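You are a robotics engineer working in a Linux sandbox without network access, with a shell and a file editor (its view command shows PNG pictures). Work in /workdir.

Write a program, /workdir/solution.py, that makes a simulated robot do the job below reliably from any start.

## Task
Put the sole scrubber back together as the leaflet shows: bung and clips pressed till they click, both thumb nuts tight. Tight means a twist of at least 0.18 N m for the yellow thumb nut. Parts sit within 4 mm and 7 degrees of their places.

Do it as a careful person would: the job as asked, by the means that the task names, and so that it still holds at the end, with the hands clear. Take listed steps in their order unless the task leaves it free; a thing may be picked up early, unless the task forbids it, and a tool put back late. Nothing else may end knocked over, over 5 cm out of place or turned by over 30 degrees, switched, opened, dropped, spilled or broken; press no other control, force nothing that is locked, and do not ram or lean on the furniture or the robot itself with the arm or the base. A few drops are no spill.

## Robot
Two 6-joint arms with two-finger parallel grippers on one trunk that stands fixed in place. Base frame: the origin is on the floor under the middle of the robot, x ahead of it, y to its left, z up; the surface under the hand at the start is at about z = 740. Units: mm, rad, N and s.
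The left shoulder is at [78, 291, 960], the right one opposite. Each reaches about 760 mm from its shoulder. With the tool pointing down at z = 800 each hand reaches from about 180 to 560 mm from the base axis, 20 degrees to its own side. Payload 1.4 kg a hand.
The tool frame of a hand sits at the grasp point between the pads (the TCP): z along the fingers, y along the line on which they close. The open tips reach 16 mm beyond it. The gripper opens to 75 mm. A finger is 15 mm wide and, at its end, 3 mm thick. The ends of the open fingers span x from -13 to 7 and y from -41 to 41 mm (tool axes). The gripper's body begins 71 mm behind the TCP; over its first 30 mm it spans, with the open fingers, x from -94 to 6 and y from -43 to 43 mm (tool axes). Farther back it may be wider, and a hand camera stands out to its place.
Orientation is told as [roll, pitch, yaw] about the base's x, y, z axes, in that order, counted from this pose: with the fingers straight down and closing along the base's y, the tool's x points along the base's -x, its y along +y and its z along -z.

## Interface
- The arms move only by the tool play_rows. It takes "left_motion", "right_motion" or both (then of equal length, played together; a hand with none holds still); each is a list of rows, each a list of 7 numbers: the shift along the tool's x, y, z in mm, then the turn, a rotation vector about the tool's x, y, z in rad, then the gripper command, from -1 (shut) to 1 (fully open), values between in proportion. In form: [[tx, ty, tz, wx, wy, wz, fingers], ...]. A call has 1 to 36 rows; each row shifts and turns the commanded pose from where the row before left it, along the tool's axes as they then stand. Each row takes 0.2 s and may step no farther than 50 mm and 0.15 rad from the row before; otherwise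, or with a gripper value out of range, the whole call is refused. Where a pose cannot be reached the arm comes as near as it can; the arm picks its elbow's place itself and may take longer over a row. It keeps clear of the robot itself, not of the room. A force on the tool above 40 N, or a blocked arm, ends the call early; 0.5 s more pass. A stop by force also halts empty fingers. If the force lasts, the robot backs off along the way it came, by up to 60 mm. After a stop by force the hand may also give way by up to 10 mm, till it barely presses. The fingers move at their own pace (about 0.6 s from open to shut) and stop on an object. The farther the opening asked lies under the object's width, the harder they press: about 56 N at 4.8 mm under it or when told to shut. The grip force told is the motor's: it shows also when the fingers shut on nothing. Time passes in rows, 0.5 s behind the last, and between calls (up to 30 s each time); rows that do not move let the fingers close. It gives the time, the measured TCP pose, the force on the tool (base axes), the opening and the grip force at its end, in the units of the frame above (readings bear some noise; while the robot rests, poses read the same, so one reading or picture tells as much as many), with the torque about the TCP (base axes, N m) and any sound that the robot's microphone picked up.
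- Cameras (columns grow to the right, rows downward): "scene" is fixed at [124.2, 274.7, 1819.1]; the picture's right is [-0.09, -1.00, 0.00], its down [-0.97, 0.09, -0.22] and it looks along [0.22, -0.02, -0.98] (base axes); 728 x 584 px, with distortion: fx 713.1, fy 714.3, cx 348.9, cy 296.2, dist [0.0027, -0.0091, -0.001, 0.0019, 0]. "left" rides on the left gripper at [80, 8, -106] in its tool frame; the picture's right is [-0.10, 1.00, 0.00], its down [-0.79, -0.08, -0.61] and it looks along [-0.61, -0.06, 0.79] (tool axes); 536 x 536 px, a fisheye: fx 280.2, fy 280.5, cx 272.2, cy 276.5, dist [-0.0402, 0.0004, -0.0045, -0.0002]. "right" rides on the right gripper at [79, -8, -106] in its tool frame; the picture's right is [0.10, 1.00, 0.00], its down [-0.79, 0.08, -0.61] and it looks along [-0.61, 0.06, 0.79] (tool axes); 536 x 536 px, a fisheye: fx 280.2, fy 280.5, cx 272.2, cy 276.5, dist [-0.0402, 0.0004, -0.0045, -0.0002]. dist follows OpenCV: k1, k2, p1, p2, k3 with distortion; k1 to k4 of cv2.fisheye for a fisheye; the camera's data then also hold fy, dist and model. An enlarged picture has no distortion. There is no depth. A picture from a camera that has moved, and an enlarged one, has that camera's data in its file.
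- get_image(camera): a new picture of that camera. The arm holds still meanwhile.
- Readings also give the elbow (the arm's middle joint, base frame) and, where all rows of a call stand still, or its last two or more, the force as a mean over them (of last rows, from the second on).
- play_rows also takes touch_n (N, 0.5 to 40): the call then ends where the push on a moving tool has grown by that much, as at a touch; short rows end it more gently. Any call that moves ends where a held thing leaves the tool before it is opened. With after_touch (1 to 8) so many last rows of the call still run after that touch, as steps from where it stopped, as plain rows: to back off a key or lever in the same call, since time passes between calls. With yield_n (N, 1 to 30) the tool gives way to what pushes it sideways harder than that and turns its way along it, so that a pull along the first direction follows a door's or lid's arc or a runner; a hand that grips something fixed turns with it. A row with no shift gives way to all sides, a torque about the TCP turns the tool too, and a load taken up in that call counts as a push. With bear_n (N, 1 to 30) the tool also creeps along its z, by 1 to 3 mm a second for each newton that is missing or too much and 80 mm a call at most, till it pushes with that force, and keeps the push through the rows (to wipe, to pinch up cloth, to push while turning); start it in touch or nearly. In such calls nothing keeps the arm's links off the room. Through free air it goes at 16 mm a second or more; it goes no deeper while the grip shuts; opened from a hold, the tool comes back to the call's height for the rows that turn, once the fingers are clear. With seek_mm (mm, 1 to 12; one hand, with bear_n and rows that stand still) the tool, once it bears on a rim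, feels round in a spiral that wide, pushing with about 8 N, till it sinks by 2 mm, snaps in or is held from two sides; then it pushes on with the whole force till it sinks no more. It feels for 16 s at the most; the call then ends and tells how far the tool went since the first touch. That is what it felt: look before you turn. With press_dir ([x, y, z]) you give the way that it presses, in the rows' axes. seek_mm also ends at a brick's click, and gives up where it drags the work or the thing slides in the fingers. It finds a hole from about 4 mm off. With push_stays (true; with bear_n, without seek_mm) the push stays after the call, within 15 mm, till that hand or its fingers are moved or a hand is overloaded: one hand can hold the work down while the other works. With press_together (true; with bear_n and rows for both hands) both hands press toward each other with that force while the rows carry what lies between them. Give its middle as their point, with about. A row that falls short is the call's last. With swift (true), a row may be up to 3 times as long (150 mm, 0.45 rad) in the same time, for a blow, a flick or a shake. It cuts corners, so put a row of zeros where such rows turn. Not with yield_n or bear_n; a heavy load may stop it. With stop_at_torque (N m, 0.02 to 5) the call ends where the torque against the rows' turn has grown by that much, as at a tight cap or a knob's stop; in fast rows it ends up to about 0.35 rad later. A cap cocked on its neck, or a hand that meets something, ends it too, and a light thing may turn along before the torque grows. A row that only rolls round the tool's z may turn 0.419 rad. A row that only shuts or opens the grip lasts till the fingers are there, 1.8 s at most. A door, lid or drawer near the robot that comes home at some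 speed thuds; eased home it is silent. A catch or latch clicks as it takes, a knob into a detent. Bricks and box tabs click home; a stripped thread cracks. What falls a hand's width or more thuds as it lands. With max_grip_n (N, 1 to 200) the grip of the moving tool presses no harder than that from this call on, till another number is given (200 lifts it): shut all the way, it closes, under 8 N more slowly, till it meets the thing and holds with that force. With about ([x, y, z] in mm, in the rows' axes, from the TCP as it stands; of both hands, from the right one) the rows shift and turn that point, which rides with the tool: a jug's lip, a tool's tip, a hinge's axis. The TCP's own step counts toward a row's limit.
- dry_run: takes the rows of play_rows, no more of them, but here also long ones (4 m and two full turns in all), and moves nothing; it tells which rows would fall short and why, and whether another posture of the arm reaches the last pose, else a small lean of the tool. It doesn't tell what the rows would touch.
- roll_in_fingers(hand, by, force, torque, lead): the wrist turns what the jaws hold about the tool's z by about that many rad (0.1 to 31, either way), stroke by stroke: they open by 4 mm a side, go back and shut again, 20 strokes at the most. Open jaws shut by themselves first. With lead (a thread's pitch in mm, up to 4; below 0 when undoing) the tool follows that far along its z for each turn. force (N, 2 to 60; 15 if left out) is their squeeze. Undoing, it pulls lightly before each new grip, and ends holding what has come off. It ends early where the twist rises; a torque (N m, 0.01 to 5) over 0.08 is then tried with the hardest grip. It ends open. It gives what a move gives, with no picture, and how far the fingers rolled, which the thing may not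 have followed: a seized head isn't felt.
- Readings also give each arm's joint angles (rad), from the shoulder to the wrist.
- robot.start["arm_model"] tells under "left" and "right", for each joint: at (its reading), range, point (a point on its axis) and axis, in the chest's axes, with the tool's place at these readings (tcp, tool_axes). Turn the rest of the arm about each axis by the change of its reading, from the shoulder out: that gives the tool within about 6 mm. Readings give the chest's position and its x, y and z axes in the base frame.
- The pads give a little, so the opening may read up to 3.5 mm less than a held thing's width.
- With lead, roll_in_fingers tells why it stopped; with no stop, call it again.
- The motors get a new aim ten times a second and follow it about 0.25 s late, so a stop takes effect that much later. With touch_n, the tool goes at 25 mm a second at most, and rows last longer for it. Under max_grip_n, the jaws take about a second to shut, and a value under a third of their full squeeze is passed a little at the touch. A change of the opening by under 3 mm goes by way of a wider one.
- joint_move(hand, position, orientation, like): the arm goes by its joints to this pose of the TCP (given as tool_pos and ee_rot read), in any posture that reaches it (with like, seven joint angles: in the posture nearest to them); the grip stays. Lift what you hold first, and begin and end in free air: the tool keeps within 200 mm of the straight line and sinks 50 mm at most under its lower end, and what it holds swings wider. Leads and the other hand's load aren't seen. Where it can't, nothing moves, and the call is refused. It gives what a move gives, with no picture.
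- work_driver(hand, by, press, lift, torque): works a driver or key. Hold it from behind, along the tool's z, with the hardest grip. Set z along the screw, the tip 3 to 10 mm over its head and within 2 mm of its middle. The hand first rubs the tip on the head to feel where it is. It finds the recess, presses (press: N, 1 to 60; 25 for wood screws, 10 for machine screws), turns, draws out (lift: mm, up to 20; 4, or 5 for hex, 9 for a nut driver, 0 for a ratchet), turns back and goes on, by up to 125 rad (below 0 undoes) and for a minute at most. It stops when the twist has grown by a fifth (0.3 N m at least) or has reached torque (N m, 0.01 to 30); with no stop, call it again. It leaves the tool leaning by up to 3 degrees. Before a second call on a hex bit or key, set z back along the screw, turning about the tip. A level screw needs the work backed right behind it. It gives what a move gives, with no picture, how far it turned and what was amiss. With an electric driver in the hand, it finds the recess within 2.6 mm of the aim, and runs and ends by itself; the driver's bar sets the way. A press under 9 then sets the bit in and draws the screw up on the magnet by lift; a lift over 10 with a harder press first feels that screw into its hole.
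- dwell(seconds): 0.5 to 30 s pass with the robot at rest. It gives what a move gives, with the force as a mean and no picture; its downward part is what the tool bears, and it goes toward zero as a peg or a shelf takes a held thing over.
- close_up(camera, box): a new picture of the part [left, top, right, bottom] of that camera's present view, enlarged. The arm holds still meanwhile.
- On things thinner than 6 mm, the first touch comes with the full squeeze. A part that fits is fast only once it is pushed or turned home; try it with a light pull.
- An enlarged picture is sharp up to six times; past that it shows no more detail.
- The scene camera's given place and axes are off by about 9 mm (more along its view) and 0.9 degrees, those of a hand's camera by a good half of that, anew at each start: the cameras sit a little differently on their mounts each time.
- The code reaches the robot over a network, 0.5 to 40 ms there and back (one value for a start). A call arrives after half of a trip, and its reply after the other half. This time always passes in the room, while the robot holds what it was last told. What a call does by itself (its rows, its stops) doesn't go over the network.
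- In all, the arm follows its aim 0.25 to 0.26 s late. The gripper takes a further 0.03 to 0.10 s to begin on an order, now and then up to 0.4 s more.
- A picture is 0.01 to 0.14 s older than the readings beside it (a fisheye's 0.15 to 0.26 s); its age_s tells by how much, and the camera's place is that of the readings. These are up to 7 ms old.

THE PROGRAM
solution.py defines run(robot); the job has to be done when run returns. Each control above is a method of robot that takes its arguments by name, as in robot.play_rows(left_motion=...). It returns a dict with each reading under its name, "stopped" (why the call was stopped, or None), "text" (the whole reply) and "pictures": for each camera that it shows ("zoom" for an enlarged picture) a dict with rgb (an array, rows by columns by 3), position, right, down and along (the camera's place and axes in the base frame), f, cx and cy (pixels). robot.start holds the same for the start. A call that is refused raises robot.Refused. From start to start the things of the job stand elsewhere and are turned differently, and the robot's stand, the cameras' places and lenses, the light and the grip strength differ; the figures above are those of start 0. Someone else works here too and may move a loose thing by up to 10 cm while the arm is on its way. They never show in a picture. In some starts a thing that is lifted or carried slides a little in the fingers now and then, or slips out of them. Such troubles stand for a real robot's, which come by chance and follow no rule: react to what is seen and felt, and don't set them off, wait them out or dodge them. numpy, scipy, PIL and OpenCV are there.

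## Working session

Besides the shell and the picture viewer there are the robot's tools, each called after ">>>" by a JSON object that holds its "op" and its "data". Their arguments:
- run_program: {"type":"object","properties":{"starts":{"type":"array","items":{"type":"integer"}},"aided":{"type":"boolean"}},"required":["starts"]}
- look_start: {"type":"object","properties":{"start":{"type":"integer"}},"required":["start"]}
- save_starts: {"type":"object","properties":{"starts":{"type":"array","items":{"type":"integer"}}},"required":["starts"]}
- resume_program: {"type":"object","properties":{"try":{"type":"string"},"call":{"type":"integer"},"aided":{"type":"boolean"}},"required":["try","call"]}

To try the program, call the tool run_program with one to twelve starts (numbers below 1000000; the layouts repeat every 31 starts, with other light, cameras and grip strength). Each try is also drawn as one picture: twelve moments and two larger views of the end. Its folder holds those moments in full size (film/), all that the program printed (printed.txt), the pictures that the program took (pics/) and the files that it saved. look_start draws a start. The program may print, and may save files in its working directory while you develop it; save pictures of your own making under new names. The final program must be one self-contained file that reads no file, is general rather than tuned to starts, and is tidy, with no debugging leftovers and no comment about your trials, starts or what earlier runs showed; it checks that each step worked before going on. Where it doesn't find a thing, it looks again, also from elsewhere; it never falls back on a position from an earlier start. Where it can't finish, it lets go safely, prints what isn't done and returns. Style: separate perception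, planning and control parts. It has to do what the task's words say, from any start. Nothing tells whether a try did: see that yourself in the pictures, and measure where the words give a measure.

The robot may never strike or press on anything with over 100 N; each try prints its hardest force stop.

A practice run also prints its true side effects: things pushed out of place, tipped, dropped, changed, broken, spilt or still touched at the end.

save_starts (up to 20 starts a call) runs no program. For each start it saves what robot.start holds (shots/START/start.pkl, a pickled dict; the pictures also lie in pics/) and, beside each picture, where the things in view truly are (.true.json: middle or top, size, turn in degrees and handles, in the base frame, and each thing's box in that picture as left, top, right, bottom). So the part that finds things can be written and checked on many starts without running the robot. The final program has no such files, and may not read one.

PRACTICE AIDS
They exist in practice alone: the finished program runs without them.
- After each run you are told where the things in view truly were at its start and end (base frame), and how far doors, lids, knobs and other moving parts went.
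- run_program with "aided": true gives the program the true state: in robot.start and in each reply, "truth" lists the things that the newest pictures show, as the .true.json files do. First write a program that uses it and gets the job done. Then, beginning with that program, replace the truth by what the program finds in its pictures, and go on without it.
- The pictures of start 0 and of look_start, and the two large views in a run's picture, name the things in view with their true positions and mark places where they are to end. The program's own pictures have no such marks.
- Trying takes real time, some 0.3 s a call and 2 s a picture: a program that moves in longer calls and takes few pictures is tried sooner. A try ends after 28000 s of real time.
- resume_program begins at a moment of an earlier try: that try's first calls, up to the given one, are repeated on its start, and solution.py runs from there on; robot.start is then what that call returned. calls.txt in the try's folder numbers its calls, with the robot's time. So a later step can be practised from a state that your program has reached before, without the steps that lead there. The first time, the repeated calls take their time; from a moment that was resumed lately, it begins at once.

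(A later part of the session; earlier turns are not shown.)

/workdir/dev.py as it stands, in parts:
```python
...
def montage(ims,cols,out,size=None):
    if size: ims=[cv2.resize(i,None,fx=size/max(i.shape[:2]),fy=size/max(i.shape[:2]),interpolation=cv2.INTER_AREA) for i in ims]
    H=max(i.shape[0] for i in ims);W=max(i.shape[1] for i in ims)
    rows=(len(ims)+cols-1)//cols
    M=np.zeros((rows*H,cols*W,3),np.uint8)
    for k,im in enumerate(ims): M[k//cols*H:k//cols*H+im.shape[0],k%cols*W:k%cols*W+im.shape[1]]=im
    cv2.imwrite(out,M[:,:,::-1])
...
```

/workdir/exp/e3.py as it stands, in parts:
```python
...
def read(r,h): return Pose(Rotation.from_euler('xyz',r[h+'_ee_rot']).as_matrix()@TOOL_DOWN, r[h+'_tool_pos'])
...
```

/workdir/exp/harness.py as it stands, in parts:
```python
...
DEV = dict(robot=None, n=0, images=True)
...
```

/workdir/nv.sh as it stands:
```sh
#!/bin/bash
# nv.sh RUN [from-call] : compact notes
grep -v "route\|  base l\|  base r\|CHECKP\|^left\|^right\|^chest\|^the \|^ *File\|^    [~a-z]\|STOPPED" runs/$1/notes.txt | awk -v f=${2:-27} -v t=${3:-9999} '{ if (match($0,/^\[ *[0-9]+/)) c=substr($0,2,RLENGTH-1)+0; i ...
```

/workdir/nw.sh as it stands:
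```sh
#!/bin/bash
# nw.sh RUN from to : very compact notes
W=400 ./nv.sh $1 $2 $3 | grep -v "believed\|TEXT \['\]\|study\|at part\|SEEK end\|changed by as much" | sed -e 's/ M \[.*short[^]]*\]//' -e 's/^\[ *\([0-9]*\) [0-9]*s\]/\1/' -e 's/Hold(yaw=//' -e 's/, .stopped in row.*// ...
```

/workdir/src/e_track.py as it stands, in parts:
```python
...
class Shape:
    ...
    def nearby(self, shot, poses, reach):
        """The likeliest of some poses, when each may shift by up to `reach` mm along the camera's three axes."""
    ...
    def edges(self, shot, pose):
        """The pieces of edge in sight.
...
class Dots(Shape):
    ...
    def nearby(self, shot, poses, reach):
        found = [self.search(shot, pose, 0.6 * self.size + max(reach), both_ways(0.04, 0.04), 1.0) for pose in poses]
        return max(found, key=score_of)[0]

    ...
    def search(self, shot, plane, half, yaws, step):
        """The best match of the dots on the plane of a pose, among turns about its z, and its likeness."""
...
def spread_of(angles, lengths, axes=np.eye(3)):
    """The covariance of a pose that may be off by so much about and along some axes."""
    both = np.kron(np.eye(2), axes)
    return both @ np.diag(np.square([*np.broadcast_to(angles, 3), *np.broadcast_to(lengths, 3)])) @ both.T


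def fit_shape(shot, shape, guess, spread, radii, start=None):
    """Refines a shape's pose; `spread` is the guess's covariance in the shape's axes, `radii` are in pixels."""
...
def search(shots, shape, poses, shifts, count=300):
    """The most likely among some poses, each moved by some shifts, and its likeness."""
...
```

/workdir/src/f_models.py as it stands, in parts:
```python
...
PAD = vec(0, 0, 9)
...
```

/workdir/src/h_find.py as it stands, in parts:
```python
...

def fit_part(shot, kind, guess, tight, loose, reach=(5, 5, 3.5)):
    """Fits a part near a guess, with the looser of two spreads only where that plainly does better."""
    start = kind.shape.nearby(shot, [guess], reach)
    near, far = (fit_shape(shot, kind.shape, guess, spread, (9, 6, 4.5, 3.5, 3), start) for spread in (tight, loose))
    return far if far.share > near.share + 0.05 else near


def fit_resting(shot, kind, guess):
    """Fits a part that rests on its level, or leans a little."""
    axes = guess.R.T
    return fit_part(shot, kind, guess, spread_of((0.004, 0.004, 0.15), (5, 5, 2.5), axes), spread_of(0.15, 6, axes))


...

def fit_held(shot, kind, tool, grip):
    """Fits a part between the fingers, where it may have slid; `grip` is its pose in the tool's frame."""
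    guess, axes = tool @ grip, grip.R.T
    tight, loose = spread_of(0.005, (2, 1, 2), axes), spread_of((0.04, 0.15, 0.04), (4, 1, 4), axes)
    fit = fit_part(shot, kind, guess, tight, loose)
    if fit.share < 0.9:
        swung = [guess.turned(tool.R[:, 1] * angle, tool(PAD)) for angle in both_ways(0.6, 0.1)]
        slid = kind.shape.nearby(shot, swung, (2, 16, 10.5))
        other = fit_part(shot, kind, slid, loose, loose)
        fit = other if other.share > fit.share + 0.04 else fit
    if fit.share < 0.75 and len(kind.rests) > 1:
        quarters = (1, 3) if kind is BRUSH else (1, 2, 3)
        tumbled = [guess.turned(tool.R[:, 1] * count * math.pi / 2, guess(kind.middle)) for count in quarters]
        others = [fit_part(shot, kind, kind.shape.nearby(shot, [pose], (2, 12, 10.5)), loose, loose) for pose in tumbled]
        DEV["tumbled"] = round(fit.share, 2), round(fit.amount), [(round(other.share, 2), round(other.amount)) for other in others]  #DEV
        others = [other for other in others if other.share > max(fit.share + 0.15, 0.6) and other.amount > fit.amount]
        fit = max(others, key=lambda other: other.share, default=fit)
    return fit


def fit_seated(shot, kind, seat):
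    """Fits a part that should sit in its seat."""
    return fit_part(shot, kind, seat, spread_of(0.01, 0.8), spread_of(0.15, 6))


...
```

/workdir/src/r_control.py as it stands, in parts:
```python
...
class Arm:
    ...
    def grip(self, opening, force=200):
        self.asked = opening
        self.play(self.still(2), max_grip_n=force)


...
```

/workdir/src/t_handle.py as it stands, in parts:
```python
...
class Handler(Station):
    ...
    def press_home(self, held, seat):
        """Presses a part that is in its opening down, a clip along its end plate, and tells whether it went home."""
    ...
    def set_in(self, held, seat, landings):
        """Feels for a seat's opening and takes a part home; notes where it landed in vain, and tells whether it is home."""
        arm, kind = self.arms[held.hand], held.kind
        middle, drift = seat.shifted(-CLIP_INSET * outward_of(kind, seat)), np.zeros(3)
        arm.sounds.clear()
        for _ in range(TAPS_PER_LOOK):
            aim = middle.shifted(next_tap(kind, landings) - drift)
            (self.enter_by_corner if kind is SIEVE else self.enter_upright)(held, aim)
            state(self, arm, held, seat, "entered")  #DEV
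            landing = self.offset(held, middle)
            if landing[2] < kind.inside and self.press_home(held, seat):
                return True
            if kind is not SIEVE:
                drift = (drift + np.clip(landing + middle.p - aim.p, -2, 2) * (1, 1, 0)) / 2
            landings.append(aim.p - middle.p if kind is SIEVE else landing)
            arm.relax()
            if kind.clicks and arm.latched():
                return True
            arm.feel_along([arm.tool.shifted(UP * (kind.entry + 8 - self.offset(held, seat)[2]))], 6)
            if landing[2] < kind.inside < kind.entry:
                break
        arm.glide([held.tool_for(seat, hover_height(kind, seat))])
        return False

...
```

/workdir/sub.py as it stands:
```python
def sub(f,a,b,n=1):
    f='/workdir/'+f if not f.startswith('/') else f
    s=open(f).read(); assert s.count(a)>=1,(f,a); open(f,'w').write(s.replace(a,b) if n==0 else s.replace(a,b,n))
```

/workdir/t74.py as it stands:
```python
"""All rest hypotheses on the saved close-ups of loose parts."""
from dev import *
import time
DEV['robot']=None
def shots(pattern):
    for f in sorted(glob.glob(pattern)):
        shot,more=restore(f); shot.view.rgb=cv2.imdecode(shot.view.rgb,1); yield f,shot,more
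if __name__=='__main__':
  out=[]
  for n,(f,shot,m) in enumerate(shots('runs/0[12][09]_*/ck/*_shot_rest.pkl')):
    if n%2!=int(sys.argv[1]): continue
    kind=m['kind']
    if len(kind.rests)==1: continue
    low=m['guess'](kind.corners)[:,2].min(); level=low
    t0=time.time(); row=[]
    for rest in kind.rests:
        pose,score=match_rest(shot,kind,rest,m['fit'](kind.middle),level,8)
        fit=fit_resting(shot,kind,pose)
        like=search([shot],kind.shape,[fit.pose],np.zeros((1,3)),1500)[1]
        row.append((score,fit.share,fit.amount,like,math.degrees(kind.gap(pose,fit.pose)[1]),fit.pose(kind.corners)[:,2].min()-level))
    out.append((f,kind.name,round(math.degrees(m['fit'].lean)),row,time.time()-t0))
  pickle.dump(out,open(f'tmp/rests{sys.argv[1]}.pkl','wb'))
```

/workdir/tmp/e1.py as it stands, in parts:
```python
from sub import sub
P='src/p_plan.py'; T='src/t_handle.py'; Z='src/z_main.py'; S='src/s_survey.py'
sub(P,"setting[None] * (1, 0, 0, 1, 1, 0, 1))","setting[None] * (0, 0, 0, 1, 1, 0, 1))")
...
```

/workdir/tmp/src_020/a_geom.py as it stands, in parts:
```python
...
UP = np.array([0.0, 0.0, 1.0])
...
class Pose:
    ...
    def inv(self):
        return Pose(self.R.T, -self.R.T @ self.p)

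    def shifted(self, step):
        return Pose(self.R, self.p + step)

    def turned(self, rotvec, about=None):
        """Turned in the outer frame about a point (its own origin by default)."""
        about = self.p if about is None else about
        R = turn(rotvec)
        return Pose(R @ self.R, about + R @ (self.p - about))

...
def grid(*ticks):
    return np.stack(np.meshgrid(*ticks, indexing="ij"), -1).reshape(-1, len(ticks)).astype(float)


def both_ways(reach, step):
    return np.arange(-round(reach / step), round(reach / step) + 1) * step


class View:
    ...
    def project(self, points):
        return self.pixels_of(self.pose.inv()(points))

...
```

View /workdir/tmp/o.jpg

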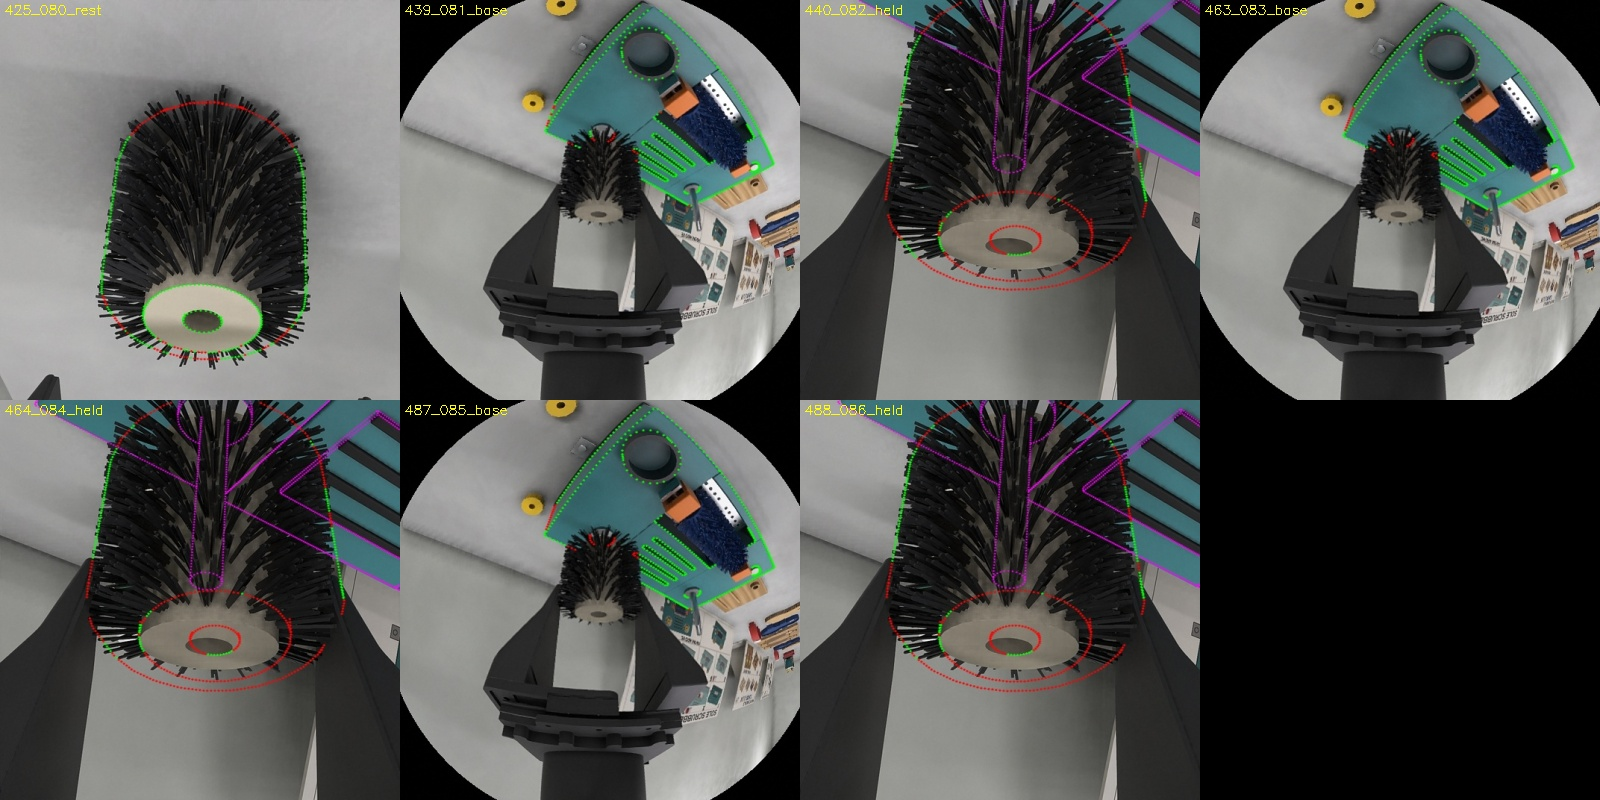

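```bash
cd /workdir; cat tmp/r51; cat > t94.py <<'E'
import re,glob,collections,sys
import numpy as np
H=collections.defaultdict(list); L2=collections.defaultdict(list); S=[]
for f in sorted(glob.glob('runs/0*/notes.txt')):
    if int(f[5:8])<19: continue
    kind=None; L=open(f,errors='ignore').read().split('\n')
    for i,l in enumerate(L):
        m=re.search(r'  held (\w+ )?(\w+) share ([\d.]+) amount (\d+) \[([^\]]*)\] \[([^\]]*)\]',l)
        if m:
            kind=(m[1] or '')+m[2]; H[kind].append((float(m[3]),f[5:8]+'_'+f[14:17].strip('/n')+':'+l[1:5].strip()))
            r,p=(np.array(m[k].split(),float) for k in (5,6))
            if np.linalg.norm(p)>6 or np.linalg.norm(r)>8: S.append((kind,H[kind][-1],r.round().tolist(),p.round().tolist()))
        m=re.search(r'(settled|entered) off \[([^\]]*)\]',l)
        if m:
            o=np.array(m[2].split(),float); L2[kind,m[1]].append(np.hypot(*o[:2]))
for k,v in H.items():
    v.sort(); print(k,len(v),'median',v[len(v)//2][0],v[:7])
for k,v in sorted(L2.items()): print(k,np.sort(v)[-8:].round(1))
for s in S: print(*s)
E
python3 t94.py
```

```text
 0  
 1  
 2 | side brush #1 [  64. -119.  -44.] d6 s0.73 lean0 
 3  
 4 | side brush #1 [179.  14. -44.] d8 s0.72 lean0 
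drain bung 72 median 0.77 [(0.18, '020_135:746'), (0.2, '020_135:419'), (0.36, '020_135:816'), (0.37, '020_135:449'), (0.39, '020_135:167'), (0.39, '020_135:333'), (0.39, '020_135:92')]
sieve 36 median 0.99 [(0.72, '020_150:134'), (0.97, '019_101:96'), (0.97, '019_96:98'), (0.97, '020_131:134'), (0.97, '020_137:773'), (0.97, '020_137:807'), (0.97, '020_149:102')]
roller brush 46 median 0.66 [(0.1, '020_150:214'), (0.48, '020_139:169'), (0.5, '020_137:849'), (0.59, '020_130:238'), (0.61, '019_123:191'), (0.61, '020_150:356'), (0.61, '022_171:178')]
axle clip 119 median 0.81 [(0.14, '019_98:215'), (0.19, '020_144:237'), (0.3, '019_123:367'), (0.32, '020_144:487'), (0.33, '020_144:481'), (0.59, '019_116:214'), (0.6, '019_116:178')]
side brush 68 median 0.4 [(0.18, '022_179:464'), (0.18, '022_179:488'), (0.2, '022_179:440'), (0.23, '020_130:532'), (0.3, '019_102:296'), (0.3, '020_134:361'), (0.31, '019_97:342')]
thumb nut 57 median 0.86 [(0.68, '022_170:516'), (0.74, '022_156:356'), (0.77, '020_125:487'), (0.77, '022_171:565'), (0.79, '019_102:524'), (0.79, '019_97:592'), (0.79, '022_155:625')]
soap bottle 31 median 0.69 [(0.54, '022_171:626'), (0.58, '022_173:670'), (0.59, '020_134:765'), (0.59, '022_173:788'), (0.59, '022_180:832'), (0.6, '022_173:730'), (0.6, '022_183:870')]
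('axle clip', 'entered') [4.2 4.3 4.5 4.6 4.6 4.7 4.7 4.8]
('axle clip', 'settled') [2.1 2.2 2.2 2.5 2.6 3.  3.1 4.3]
('drain bung', 'entered') [3.5 3.5 3.5 3.5 3.7 4.  4.1 5. ]
('drain bung', 'settled') [2.3 2.4 2.4 2.9 3.2 3.7 3.8 3.8]
('roller brush', 'entered') [2.2 2.4 2.8 2.9 3.3 3.5 3.5 4.3]
('roller brush', 'settled') [1.6 1.6 2.2 2.2 2.3 2.8 3.1 3.5]
('side brush', 'entered') [ 8.4  9.2  9.8  9.9 10.7 30.6 31.  31.1]
('side brush', 'settled') [ 1.9  2.   2.1  2.5  3.8 29.4 29.9 29.9]
('sieve', 'entered') [ 4.9  5.   5.1  5.3  5.6  6.   6.6 10.6]
('sieve', 'settled') [3.7 3.7 3.8 3.8 3.9 4.4 5.1 5.4]
('soap bottle', 'entered') [1.9 2.3 2.3 2.7 2.7 2.9 3.2 3.4]
('soap bottle', 'settled') [1.2 1.3 1.7 1.8 1.9 1.9 2.2 2.3]
('thumb nut', 'entered') [2.2 2.4 2.6 2.7 3.3 3.6 5.2 6.2]
('thumb nut', 'settled') [1.3 1.3 1.4 1.5 1.9 2.  2.6 2.8]
roller brush (0.69, '019_101:132') [-0.0, 2.0, -0.0] [-5.0, 1.0, 7.0]
roller brush (0.67, '019_107:132') [0.0, 1.0, 0.0] [-2.0, 0.0, 9.0]
axle clip (0.91, '019_112:364') [0.0, 1.0, 0.0] [-0.0, -0.0, 6.0]
roller brush (0.63, '019_116:140') [-0.0, 0.0, -0.0] [-3.0, 1.0, 7.0]
sieve (0.99, '019_123:148') [-0.0, -0.0, 0.0] [-1.0, -10.0, -0.0]
axle clip (0.3, '019_123:367') [1.0, 1.0, -0.0] [-5.0, 2.0, -5.0]
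roller brush (0.69, '019_96:140') [-0.0, 4.0, -0.0] [-5.0, 1.0, 5.0]
side brush (0.31, '019_97:342') [14.0, 8.0, -0.0] [-8.0, 13.0, -14.0]
side brush (0.64, '019_97:346') [-3.0, -10.0, 0.0] [3.0, -1.0, -2.0]
roller brush (0.63, '019_98:135') [0.0, -2.0, -1.0] [-4.0, 1.0, 6.0]
roller brush (0.65, '019_99:139') [0.0, -11.0, 0.0] [-2.0, 0.0, -4.0]
roller brush (0.62, '020_130:294') [0.0, -1.0, 1.0] [-8.0, 0.0, 2.0]
roller brush (0.66, '020_131:170') [0.0, -1.0, 0.0] [-2.0, 0.0, 9.0]
roller brush (0.94, '020_134:138') [1.0, 0.0, -1.0] [1.0, -2.0, 6.0]
thumb nut (0.87, '020_134:609') [-0.0, -3.0, -0.0] [0.0, -0.0, -9.0]
drain bung (0.2, '020_135:419') [6.0, -1.0, 0.0] [-1.0, -5.0, 8.0]
drain bung (0.18, '020_135:746') [-3.0, 1.0, -0.0] [0.0, 1.0, -16.0]
roller brush (0.5, '020_137:849') [0.0, -2.0, 0.0] [5.0, -1.0, 4.0]
axle clip (0.33, '020_144:481') [-24.0, -26.0, 1.0] [6.0, -4.0, 3.0]
roller brush (0.66, '020_149:146') [-0.0, 2.0, -0.0] [-5.0, 0.0, 6.0]
thumb nut (0.8, '022_171:531') [-174.0, -44.0, -1.0] [-0.0, -0.0, 22.0]
drain bung (0.79, '022_179:83') [-156.0, -90.0, 1.0] [15.0, -24.0, -1.0]
side brush (0.2, '022_179:440') [14.0, 7.0, -0.0] [0.0, -1.0, -15.0]
side brush (0.18, '022_179:464') [15.0, 8.0, 0.0] [-1.0, 1.0, -15.0]
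side brush (0.18, '022_179:488') [15.0, 8.0, 0.0] [-1.0, 1.0, -15.0]
side brush (0.4, '022_179:517') [4.0, 6.0, -0.0] [0.0, -0.0, -18.0]
```

```bash
cd /workdir; cat t88.py; cat > t95.py <<'E'
from t74 import *
for pat in ('022_start179/ck/440','022_start179/ck/517','019_start97/ck/342','020_start130/ck/532','019_start102/ck/296','020_start134/ck/361'):
  for f,shot,m in shots(f'runs/{pat}_shot_held.pkl'):
    kind,tool,guess=m['kind'],m['tool'],m['guess']; axes=(tool.inv()@guess).R.T
    loose=spread_of((0.04,0.15,0.04),(4,1,4),axes); res=[]
    for dz in (0,8,16,24):
      for a in (-0.2,0,0.2):
        g=guess.turned(tool.R[:,1]*a,tool(PAD)).shifted(-UP*dz)
        fit=fit_part(shot,kind,g,loose,loose); d=(guess.inv()@fit.pose).twist
        res.append((round(fit.share,2),round(search([shot],kind.shape,[fit.pose],np.zeros((1,3)),1500)[1],2),dz,a,np.degrees(guess.R@d[:3]).round().tolist(),(fit.pose(kind.middle)-guess(kind.middle)).round().tolist()))
    print(f[5:24]); [print('   ',*r) for r in sorted(res,reverse=True)[:4]]
E
python3 t95.py
```

```text
"""fit_held: are tumbled fits chosen falsely?"""
from t74 import *
for n,(f,shot,m) in enumerate(shots('runs/0[12][09]_*/ck/*_shot_held.pkl')):
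    if n%2!=int(sys.argv[1]): continue
    kind=m['kind']
    if len(kind.rests)==1: continue
    DEV['tumbled']=None; fit=fit_held(shot,kind,m['tool'],m['tool'].inv()@m['guess']); d,a=kind.gap(m['fit'],fit.pose)
    print('DIFF' if d>0.7 or a>0.05 else 'try ' if DEV['tumbled'] else 'same',f[5:8],f[14:17],f.split('/')[-1][:4],kind.name,'%.2f %.1f %.0f'%(fit.share,d,math.degrees(a)),DEV['tumbled'],flush=True)
022_start179/ck/440
    0.46 0.7 16 0 [1.0, 1.0, 0.0] [1.0, -3.0, -19.0]
    0.39 0.68 16 0.2 [-1.0, -1.0, 0.0] [2.0, -4.0, -19.0]
    0.24 0.66 24 0.2 [-8.0, -5.0, 0.0] [1.0, -1.0, -24.0]
    0.2 0.71 24 0 [1.0, 0.0, 0.0] [1.0, -2.0, -24.0]
022_start179/ck/517
    0.66 0.77 24 -0.2 [2.0, 3.0, 0.0] [-0.0, -0.0, -19.0]
    0.66 0.77 16 -0.2 [2.0, 3.0, 0.0] [-0.0, -0.0, -19.0]
    0.65 0.77 24 0 [2.0, 2.0, 0.0] [0.0, -0.0, -19.0]
    0.65 0.77 16 0 [2.0, 2.0, 0.0] [0.0, -1.0, -19.0]
019_start97/ck/342_
    0.72 0.83 16 -0.2 [5.0, 2.0, -0.0] [-4.0, 5.0, -17.0]
    0.66 0.81 16 0 [4.0, 2.0, -0.0] [-1.0, 2.0, -17.0]
    0.48 0.78 24 0 [-3.0, -2.0, -0.0] [-2.0, 3.0, -20.0]
    0.39 0.8 24 -0.2 [5.0, 3.0, -0.0] [-3.0, 5.0, -20.0]
020_start130/ck/532
    0.24 0.66 0 0 [-0.0, -0.0, -0.0] [-0.0, -1.0, 1.0]
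    0.21 0.63 0 0.2 [-11.0, -0.0, 0.0] [-0.0, -0.0, 0.0]
    0.14 0.66 8 0 [-4.0, 0.0, -0.0] [0.0, 2.0, -5.0]
    0.14 0.64 0 -0.2 [12.0, 0.0, 0.0] [0.0, -1.0, -0.0]
019_start102/ck/296
    0.19 0.65 0 0.2 [-6.0, -5.0, 0.0] [0.0, -2.0, 1.0]
    0.16 0.72 0 0 [3.0, 2.0, -0.0] [1.0, -2.0, 1.0]
    0.1 0.66 8 0 [-3.0, -3.0, 0.0] [-2.0, 3.0, -7.0]
    0.09 0.72 0 -0.2 [8.0, 4.0, -0.0] [-2.0, 2.0, 0.0]
020_start134/ck/361
    0.35 0.68 0 0.2 [-8.0, -8.0, -0.0] [1.0, -1.0, -2.0]
    0.33 0.69 8 0.2 [-10.0, -10.0, -0.0] [1.0, -1.0, -3.0]
    0.32 0.69 0 0 [-2.0, -3.0, 0.0] [-1.0, 0.0, 0.0]
    0.16 0.69 0 -0.2 [8.0, 8.0, 0.0] [-1.0, 1.0, 3.0]
```

```bash
cd /workdir; python3 - <<'E'
import re,glob
import numpy as np
for f in sorted(glob.glob('runs/0*/notes.txt')):
    if int(f[5:8])<19: continue
    kind=None; L=open(f,errors='ignore').read().split('\n')
    for i,l in enumerate(L):
        m=re.search(r'  held (\w+ )?(\w+) share',l)
        if m: kind=m[2]
        m=re.search(r'entered off \[([^\]]*)\]',l)
        if m and 6<np.hypot(*np.array(m[1].split(),float)[:2])<20:
            print(f[5:17],kind,*[re.sub(r' +',' ',re.sub(r' rot.*| \d+s','',x))+' |' for x in L[i-1:i+3]])
E
WW=170 ./nw.sh 022_start183 355 420 | grep -av "base\|route\|CHECK" | head -30
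```

```text
019_start107 brush [ 463 ] settled off [ 0.08 1.09 72.06] | [ 465 ] entered off [-3.32 7.73 69.12] | [ 477 ] settled off [-0.16 -0.05 72.41] | [ 479 ] entered off [-0.79 0.5 60.17] |
019_start123 sieve [ 108 ] settled off [ 5.08 0.8 51.51] | [ 110 ] entered off [-3.34 10.11 35.51] | [ 118 ] settled off [ 2.46 -2.02 45.97] | [ 120 ] entered off [-2.18 3.81 25.71] |
019_start97/ nut [ 600] settled off [ 0.27 0.72 10.02] | [ 602] entered off [-2.69 5.62 6.34] | [ 610] settled off [ 0.05 -0.05 8.88] | [ 612] entered off [-0.32 -0.27 0.87] |
019_start98/ brush [ 341 ] settled off [-0.5 0.63 71.68] | [ 343 ] entered off [-3.58 5.12 67.23] | [ 355 ] settled off [ 1.23 -1.5 70.38] | [ 357 ] entered off [ 0.08 0.11 67.59] |
020_start131 brush [ 298 ] settled off [ 1.97 -1.47 72.43] | [ 300 ] entered off [ 0.53 9.75 68.8 ] | [ 312 ] settled off [ 0.55 1.23 72.32] | [ 314 ] entered off [-0.91 9.13 69.07] |
020_start131 brush [ 312 ] settled off [ 0.55 1.23 72.32] | [ 314 ] entered off [-0.91 9.13 69.07] | [ 326 ] settled off [ 0.4 -1.1 68.77] | [ 328 ] entered off [-0.67 -2.14 56.65] |
020_start131 brush [ 432] settled off [ 0.88 0.16 71.28] | [ 434] entered off [ 2.11 6.36 68.12] | [ 446] settled off [-1.01 -1.21 70.29] | [ 448] entered off [ 0.43 -0.64 59.83] |
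020_start141 sieve [ 269 ] settled off [-1.48 3.43 47.8 ] | [ 271 ] entered off [ 5.45 -3.76 35.65] | [ 283 ] settled off [-1.87 0.77 45.07] | [ 285 ] entered off [ 4.57 -3.85 35.78] |
022_start183 brush [ 382 ] settled off [ 0.29 0.36 69.41] | [ 384 ] entered off [ 4.3 8.97 67.86] | [ 396 ] settled off [ 0.13 0.51 71.43] | [ 398 ] entered off [-1.09 -0.88 54.44] |
022_start184 brush [ 632] settled off [ 0.91 0.69 71.42] | [ 634] entered off [-4.42 5.01 68.59] | [ 646] settled off [-0.06 -0.2 69.57] | [ 648] entered off [-0.07 -0.42 57.64] |
022_start184 brush [ 666] settled off [ 0.13 -0.28 72.44] | [ 668] entered off [-1.92 5.98 68.58] | [ 680] settled off [-0.43 0.51 70.94] | [ 682] entered off [ 1. -0.85 55.74] |
022_start184 brush [ 702] settled off [-0.26 0.09 72.36] | [ 704] entered off [-4.44 9.73 68.43] | [ 716] settled off [ 1.35 -1.13 69.68] | [ 718] entered off [ 0.23 0.18 55.23] |
355 done axle clip share 0.77 amount 86 [-0.13 1.61 -0.03] [ 0.75 0.51 -0.33]
355 TRUE [ 72.26 -37.09 14.79] yaw -1 tilt 0 [812.0, 839.0]
355 TRUE [-59.73 -35.63 14.79] yaw 178 tilt 0 [812.0, 839.0]
355 PLAN side brush [295.25 -43.85 -44.5 ] cost 0.3 ('left', 38, 75.0) [85. 50.25 4. ]
355 PLAN side brush [370.5 57.6 -44.5] cost 0.6 ('right', 53, 75.0) [85. 50.25 4. ]
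359 rest side brush share 0.61 amount 123 [-0.03 0.15 0.78] [0.74 1.39 1.36]
366 gripped 54.6 of 55 [0.46 0.07 1.35] 57.0
374 held side brush share 0.46 amount 60 [-0.01 -0.05 -0. ] [-0.51 0.45 1.34]
382 settled off [ 0.29 0.36 69.41] rot [-0.04 0.08 -0.18] F [1.9, -0.7, -0.5] []
384 entered off [ 4.3 8.97 67.86] rot [ 1.94 -0.84 -0.2 ] F [2.8, -1.0, 6.4] []
396 settled off [ 0.13 0.51 71.43] rot [ 0.15 0.04 -0.02] F [-1.5, 0.1, -1.0] []
398 entered off [-1.09 -0.88 54.44] rot [-0.09 0.09 0.05] F [0.8, -1.1, 1.1] []
400 pressed 3 off [ 1.17 2.46 48.67] rot [ 2.33 -0.91 0.07] F [-8.1, 4.1, 20.2] []
402 pressed 10 off [-1.55 -1.78 -6.91] rot [-0.51 0.48 0.16] F [-2.9, 2.6, 10.4] []
409 done side brush share 0.55 amount 86 [-0.12 -0.23 -0. ] [-0.41 0.41 0.75]
409 TRUE [92.24 51.69 31.84] yaw 164 tilt 0 [816.0, 871.0]
409 PLAN thumb nut [ 36.94 -174.94 -63.95] cost 0.1 ('left', 22, 50.0) [-85. 50.25 66. ]
409 PLAN thumb nut [206.13 -10.94 -63.95] cost 0.4 ('left', 38, 50.0) [85. 50.25 66. ]
413 rest thumb nut share 0.87 amount 142 [-0.05 0.02 -1.16] [-0.13 0.57 -0.15]
```

```bash
cd /workdir; PYTHONPATH=. python3 - <<'E'
from sub import sub
sub('src/h_find.py','''        slid = kind.shape.nearby(shot, swung, (2, 16, 10.5))
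        other = fit_part(shot, kind, slid, loose, loose)
''','''        slid = [kind.shape.nearby(shot, swung, (2, 16, 10.5)), *(guess.shifted(-UP * drop) for drop in (9, 17, 25))]
        other = max((fit_part(shot, kind, pose, loose, loose) for pose in slid), key=lambda other: other.share)
''')
sub('src/t_handle.py','''            if landing[2] < kind.inside and self.press_home(held, seat):
                return True
''','''            if landing[2] < kind.inside and np.linalg.norm(landing[:2]) < 14 and self.press_home(held, seat):
                return True
''')
E
cat > t96.py <<'E'
from t74 import *
ims=[]
for pat in ('020_start150/ck/214','019_start98/ck/215','020_start144/ck/237','019_start123/ck/367','020_start144/ck/481','020_start135/ck/419','020_start135/ck/746','022_start179/ck/440','019_start97/ck/342','020_start139/ck/169'):
  for f,shot,m in shots(f'runs/{pat}_shot_held.pkl'):
    kind,tool,guess=m['kind'],m['tool'],m['guess']; t0=time.time()
    fit=fit_held(shot,kind,tool,tool.inv()@guess); d=(guess.inv()@fit.pose).twist
    print(f[5:24],round(fit.share,2),round(fit.amount),np.degrees(guess.R@d[:3]).round(),(fit.pose(kind.middle)-guess(kind.middle)).round(),round(time.time()-t0,1))
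    im=shot.view.rgb.copy()
    for p in shot.view.project(fit.pose(kind.shape.edges(shot,fit.pose)[0])): cv2.circle(im,tuple(p.round().astype(int)),2,(0,255,0),-1)
    ims.append(im)
montage(ims,5,'tmp/o.jpg',320)
E
python3 t96.py; cat tmp/r51
```

```text
020_start150/ck/214 0.1 2 [ 0. -0. -0.] [-0. -0. -0.] 1.1
019_start98/ck/215_ 0.14 20 [0. 0. 0.] [2. 2. 1.] 6.0
020_start144/ck/237 0.19 29 [-5. -3.  0.] [ 0. -2.  0.] 5.5
019_start123/ck/367 0.3 44 [ 1.  1. -0.] [-4.  2. -5.] 4.9
020_start144/ck/481 0.33 52 [-24. -25.   1.] [ 8. -5. -5.] 6.1
020_start135/ck/419 0.74 76 [-173.   48.    0.] [0. 0. 6.] 6.3
020_start135/ck/746 0.69 60 [174. -46.   2.] [-0.  0.  5.] 4.6
022_start179/ck/440 0.46 77 [1. 1. 0.] [  1.  -3. -19.] 2.3
019_start97/ck/342_ 0.66 78 [ 4.  2. -0.] [ -1.   2. -17.] 2.8
020_start139/ck/169 0.48 74 [ 0. -0. -0.] [ 0. -0.  1.] 1.4
 0  
 1  
 2 | side brush #1 [  64. -119.  -44.] d6 s0.73 lean0 
 3  
 4 | side brush #1 [179.  14. -44.] d8 s0.72 lean0 
 5 | soap bottle #1 [124. 221. -55.] d57 s0.71 lean90| soap bottle #2 [66. 96. 42.] d81 s0.70 lean0 
 6  
 7 | soap bottle #1 [373.  11. -55.] d61 s0.64 lean90 
 8 | soap bottle #1 [108.  44.  42.] d79 s0.73 lean0| soap bottle #2 [42. 56. 42.] d86 s0.64 lean0 
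 9 | roller brush #1 [ 23. -37. -29.] d358 s0.65 lean0 
10  
```

View /workdir/tmp/o.jpg

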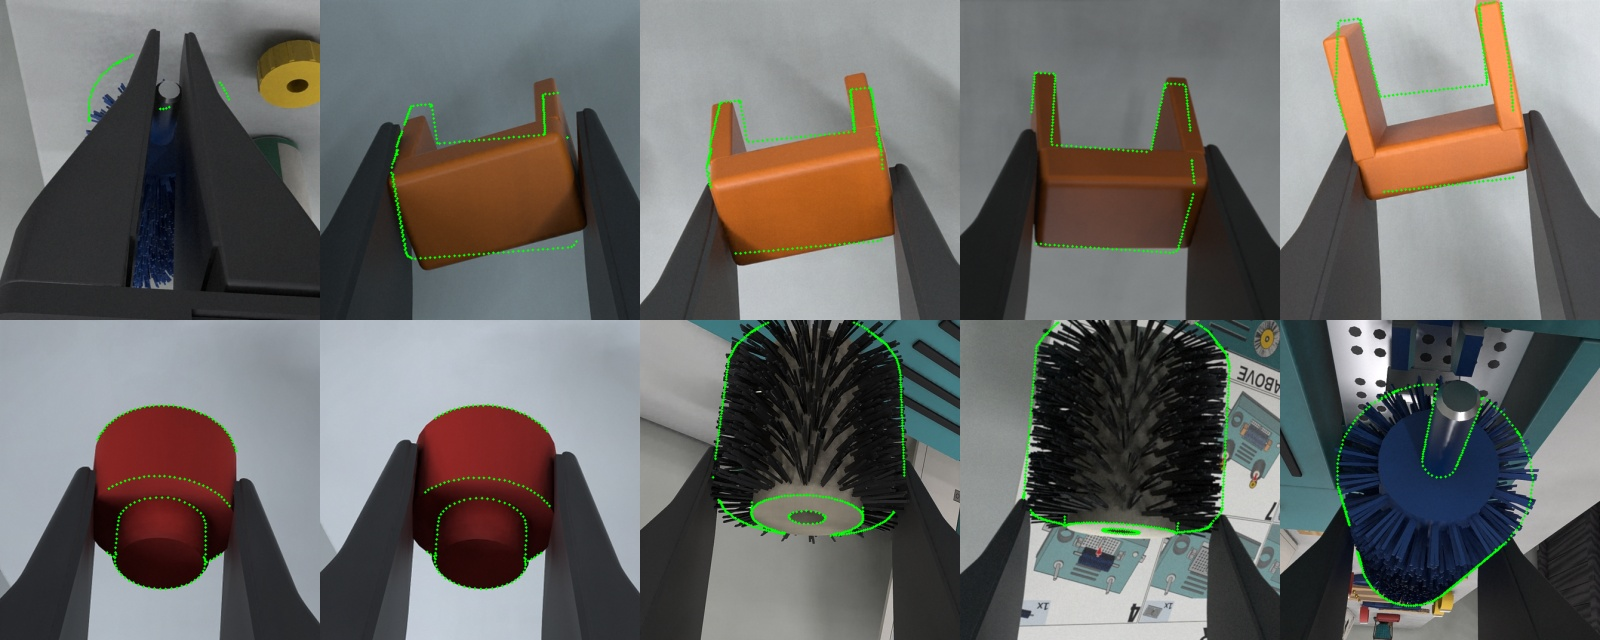

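```bash
cd /workdir; PYTHONPATH=. python3 - <<'E'
from sub import sub
s=open('src/h_find.py').read()
a=s.index('def fit_part('); b=s.index('def fit_resting(')
s=s[:a]+'''def share_of(fit):
    return fit.share


def fit_part(shot, kind, guess, tight, loose=None):
    """Fits a part near a guess, with the looser of two spreads only where that plainly does better."""
    start = kind.shape.nearby(shot, [guess], (5, 5, 3.5))
    fits = [fit_shape(shot, kind.shape, guess, spread, (9, 6, 4.5, 3.5, 3), start) for spread in (tight, loose) if spread is not None]
    return fits[-1] if fits[-1].share > fits[0].share + 0.05 else fits[0]


'''+s[b:]
a=s.index('def fit_held('); b=s.index('def fit_seated(')
s=s[:a]+'''def fit_held(shot, kind, tool, grip):
    """Fits a part between the fingers, where it may have slid, jammed askew or tumbled; `grip` is its pose in the tool's frame."""
    guess, axes = tool @ grip, grip.R.T
    tight, loose = spread_of(0.005, (2, 1, 2), axes), spread_of((0.04, 0.15, 0.04), (4, 1, 4), axes)
    fit = fit_part(shot, kind, guess, tight, loose)
    if fit.share < 0.9:
        swung = [guess.turned(tool.R[:, 1] * angle, tool(PAD)) for angle in both_ways(0.6, 0.1)]
        slid = [kind.shape.nearby(shot, swung, (2, 16, 10.5)), *(guess.shifted(-UP * drop) for drop in (9, 17, 25))]
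        other = max((fit_part(shot, kind, pose, loose) for pose in slid), key=share_of)
        fit = other if other.share > fit.share + 0.04 else fit
    if fit.share < 0.75 and len(kind.rests) > 1:
        middle, quarters = guess(kind.middle), (1, 3) if kind is BRUSH else (1, 2, 3)
        tumbled = [guess.turned(tool.R[:, 1] * count * math.pi / 2, middle) for count in quarters]
        others = [fit_part(shot, kind, kind.shape.nearby(shot, [pose], (2, 12, 10.5)), loose) for pose in tumbled]
        if kind is CLIP:
            skewed = [guess.turned(tool.R @ angles, middle) for angles in grid(*[both_ways(0.3, 0.15)] * 3)]
            others.append(fit_part(shot, kind, kind.shape.nearby(shot, skewed, (4, 8, 7)), spread_of(0.15, 4)))
        DEV["tumbled"] = round(fit.share, 2), round(fit.amount), [(round(other.share, 2), round(other.amount)) for other in others]  #DEV
        others = [other for other in others if other.share > max(fit.share + 0.15, 0.6) and other.amount > fit.amount]
        fit = max(others, key=share_of, default=fit)
    return fit


'''+s[b:]
open('src/h_find.py','w').write(s)
E
python3 t96.py
```

```text
020_start150/ck/214 0.1 2 [ 0. -0. -0.] [-0. -0. -0.] 0.8
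019_start98/ck/215_ 0.14 20 [0. 0. 0.] [2. 2. 1.] 24.5
020_start144/ck/237 0.7 95 [-10. -10.   8.] [ 2. -2.  2.] 22.4
019_start123/ck/367 0.87 108 [ 5. -1. -0.] [-4.  1. -4.] 24.0
020_start144/ck/481 0.33 52 [-24. -25.   1.] [ 8. -5. -5.] 21.4
020_start135/ck/419 0.74 76 [-173.   48.    0.] [0. 0. 6.] 4.1
020_start135/ck/746 0.69 60 [174. -46.   2.] [-0.  0.  5.] 4.5
022_start179/ck/440 0.46 77 [1. 1. 0.] [  1.  -3. -19.] 2.6
019_start97/ck/342_ 0.66 78 [ 4.  2. -0.] [ -1.   2. -17.] 1.8
020_start139/ck/169 0.48 74 [ 0. -0. -0.] [ 0. -0.  1.] 0.6
```

View /workdir/tmp/o.jpg

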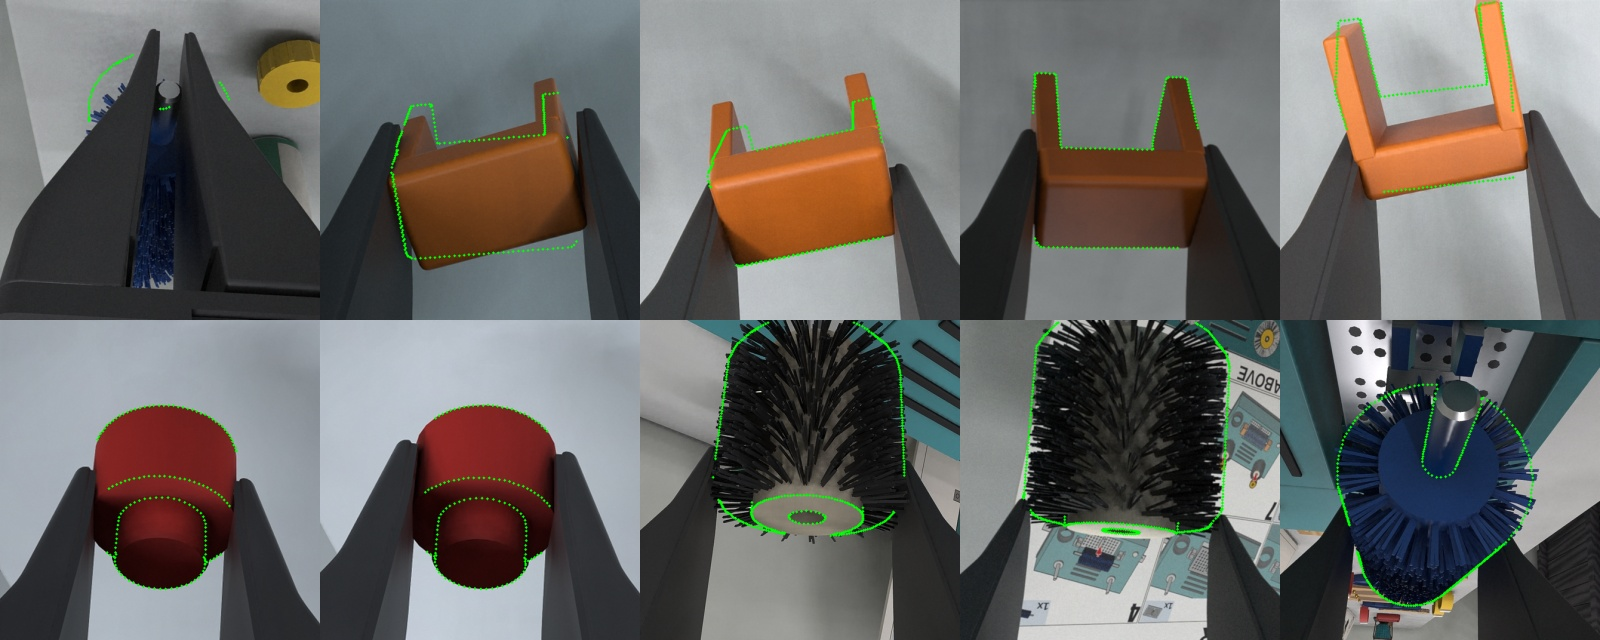

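```bash
cd /workdir; grep -a "gripped" runs/0{19,20,22}_*/notes.txt | awk '{for(i=1;i<=NF;i++) if($i=="gripped"){o=$(i+1);w=$(i+3)}; if (o-w>0.0 && w!=55 || o-w<-2.5) print}' | sed -e 's/runs.//; s/.notes.txt//; s/  */ /g' | cut -c1-90 | head -40; grep -a "gripped" runs/019_start98/notes.txt runs/020_start144/notes.txt | sed -e 's/runs.//; s/.notes.txt//; s/  */ /g' | cut -c1-90 | head -30
```

```text
019_start101:[ 696 1228s] gripped 26.9 of 30 [-1.13 0.28 -0.24] 50.8
019_start112:[ 312 789s] gripped 31.9 of 28 [-0.15 0.29 0.01] 59.6
019_start112:[ 334 841s] gripped 31.9 of 28 [-1.99 1.22 -2.21] 60.3
019_start123:[ 701 1502s] gripped 27.0 of 30 [-0.19 0.52 0.55] 55.0
019_start96:[ 378 787s] gripped 27.4 of 30 [-0.06 -0.21 1.23] 56.0
019_start96:[ 545 1224s] gripped 26.6 of 30 [-3.08 0.43 -0.23] 56.0
019_start98:[ 207 586s] gripped 29.5 of 28 [ 0.77 -0.32 0.79] 54.3
020_start130:[ 760 1677s] gripped 27.0 of 30 [ 1.24 -0.18 -0.8 ] 52.0
020_start131:[ 353 727s] gripped 0.0 of 55 [5.16 0.95 5.57] 43.8
020_start137:[ 765 2701s] gripped 6.5 of 6 [ 2.65 -2.78 -4.46] 51.9
020_start139:[ 607 1820s] gripped 26.7 of 30 [-0.43 -0.8 -1.56] 59.4
020_start144:[ 180 555s] gripped 30.4 of 28 [0.59 1.52 1.13] 52.2
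020_start150:[ 443 940s] gripped 17.7 of 17 [-2.5 -1.1 -0.46] 59.6
022_start157:[ 449 1171s] gripped 27.0 of 30 [ 0.02 -0.22 0.7 ] 57.1
022_start170:[ 508 1605s] gripped 26.7 of 30 [ 0.57 -0.2 0.03] 60.0
022_start175:[ 222 640s] gripped 31.0 of 28 [ 1.05 0.61 -0.61] 52.5
022_start175:[ 367 1554s] gripped 31.0 of 28 [0.21 0.85 0.13] 52.0
022_start175:[ 385 1697s] gripped 30.7 of 28 [-0.46 -0.27 0.6 ] 51.9
022_start175:[ 412 1833s] gripped 30.8 of 28 [ 3.15 -1.05 -0.88] 51.8
022_start176:[ 481 1076s] gripped 27.4 of 30 [ 0.87 1.86 -0.94] 55.7
019_start98:[ 53 193s] gripped 20.5 of 22 [-2.41 -0.07 -0.45] 53.7
019_start98:[ 89 256s] gripped 5.1 of 6 [-0.44 0.09 0.24] 53.9
019_start98:[ 127 317s] gripped 46.6 of 47 [-0.14 -1.68 0.06] 54.1
019_start98:[ 173 449s] gripped 26.8 of 28 [0.25 0.41 0.99] 54.1
019_start98:[ 207 586s] gripped 29.5 of 28 [ 0.77 -0.32 0.79] 54.3
019_start98:[ 239 643s] gripped 26.8 of 28 [ 1.84 0.14 -0.49] 53.8
019_start98:[ 279 715s] gripped 55.7 of 55 [-1.36 0.01 -0.19] 54.1
019_start98:[ 325 786s] gripped 55.2 of 55 [ 2.35 -0.2 0.54] 54.4
019_start98:[ 397 897s] gripped 27.5 of 30 [ 0.97 -0.39 0.95] 54.0
019_start98:[ 539 1266s] gripped 27.5 of 30 [ 0.75 -0.87 0.97] 54.3
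019_start98:[ 699 1653s] gripped 21.3 of 22.5 [2.2 0.13 2.61] 53.7
020_start144:[ 48 196s] gripped 20.6 of 22 [ 1.76 -0.3 1.1 ] 52.1
020_start144:[ 90 265s] gripped 5.1 of 6 [ 0.35 -0.72 0.26] 52.3
020_start144:[ 124 331s] gripped 46.4 of 47 [0.25 0.67 1.2 ] 51.8
020_start144:[ 180 555s] gripped 30.4 of 28 [0.59 1.52 1.13] 52.2
020_start144:[ 229 873s] gripped 27.6 of 28 [-1.3 -0.93 -1.19] 52.7
020_start144:[ 261 987s] gripped 26.8 of 28 [-0.24 -0.04 0.03] 51.5
020_start144:[ 473 1813s] gripped 27.1 of 28 [1.48 0.07 1.16] 52.2
020_start144:[ 527 1974s] gripped 26.8 of 28 [-2.76 0.1 -0.03] 52.3
020_start144:[ 561 2046s] gripped 26.8 of 28 [0.5 1.01 0.68] 52.1
```

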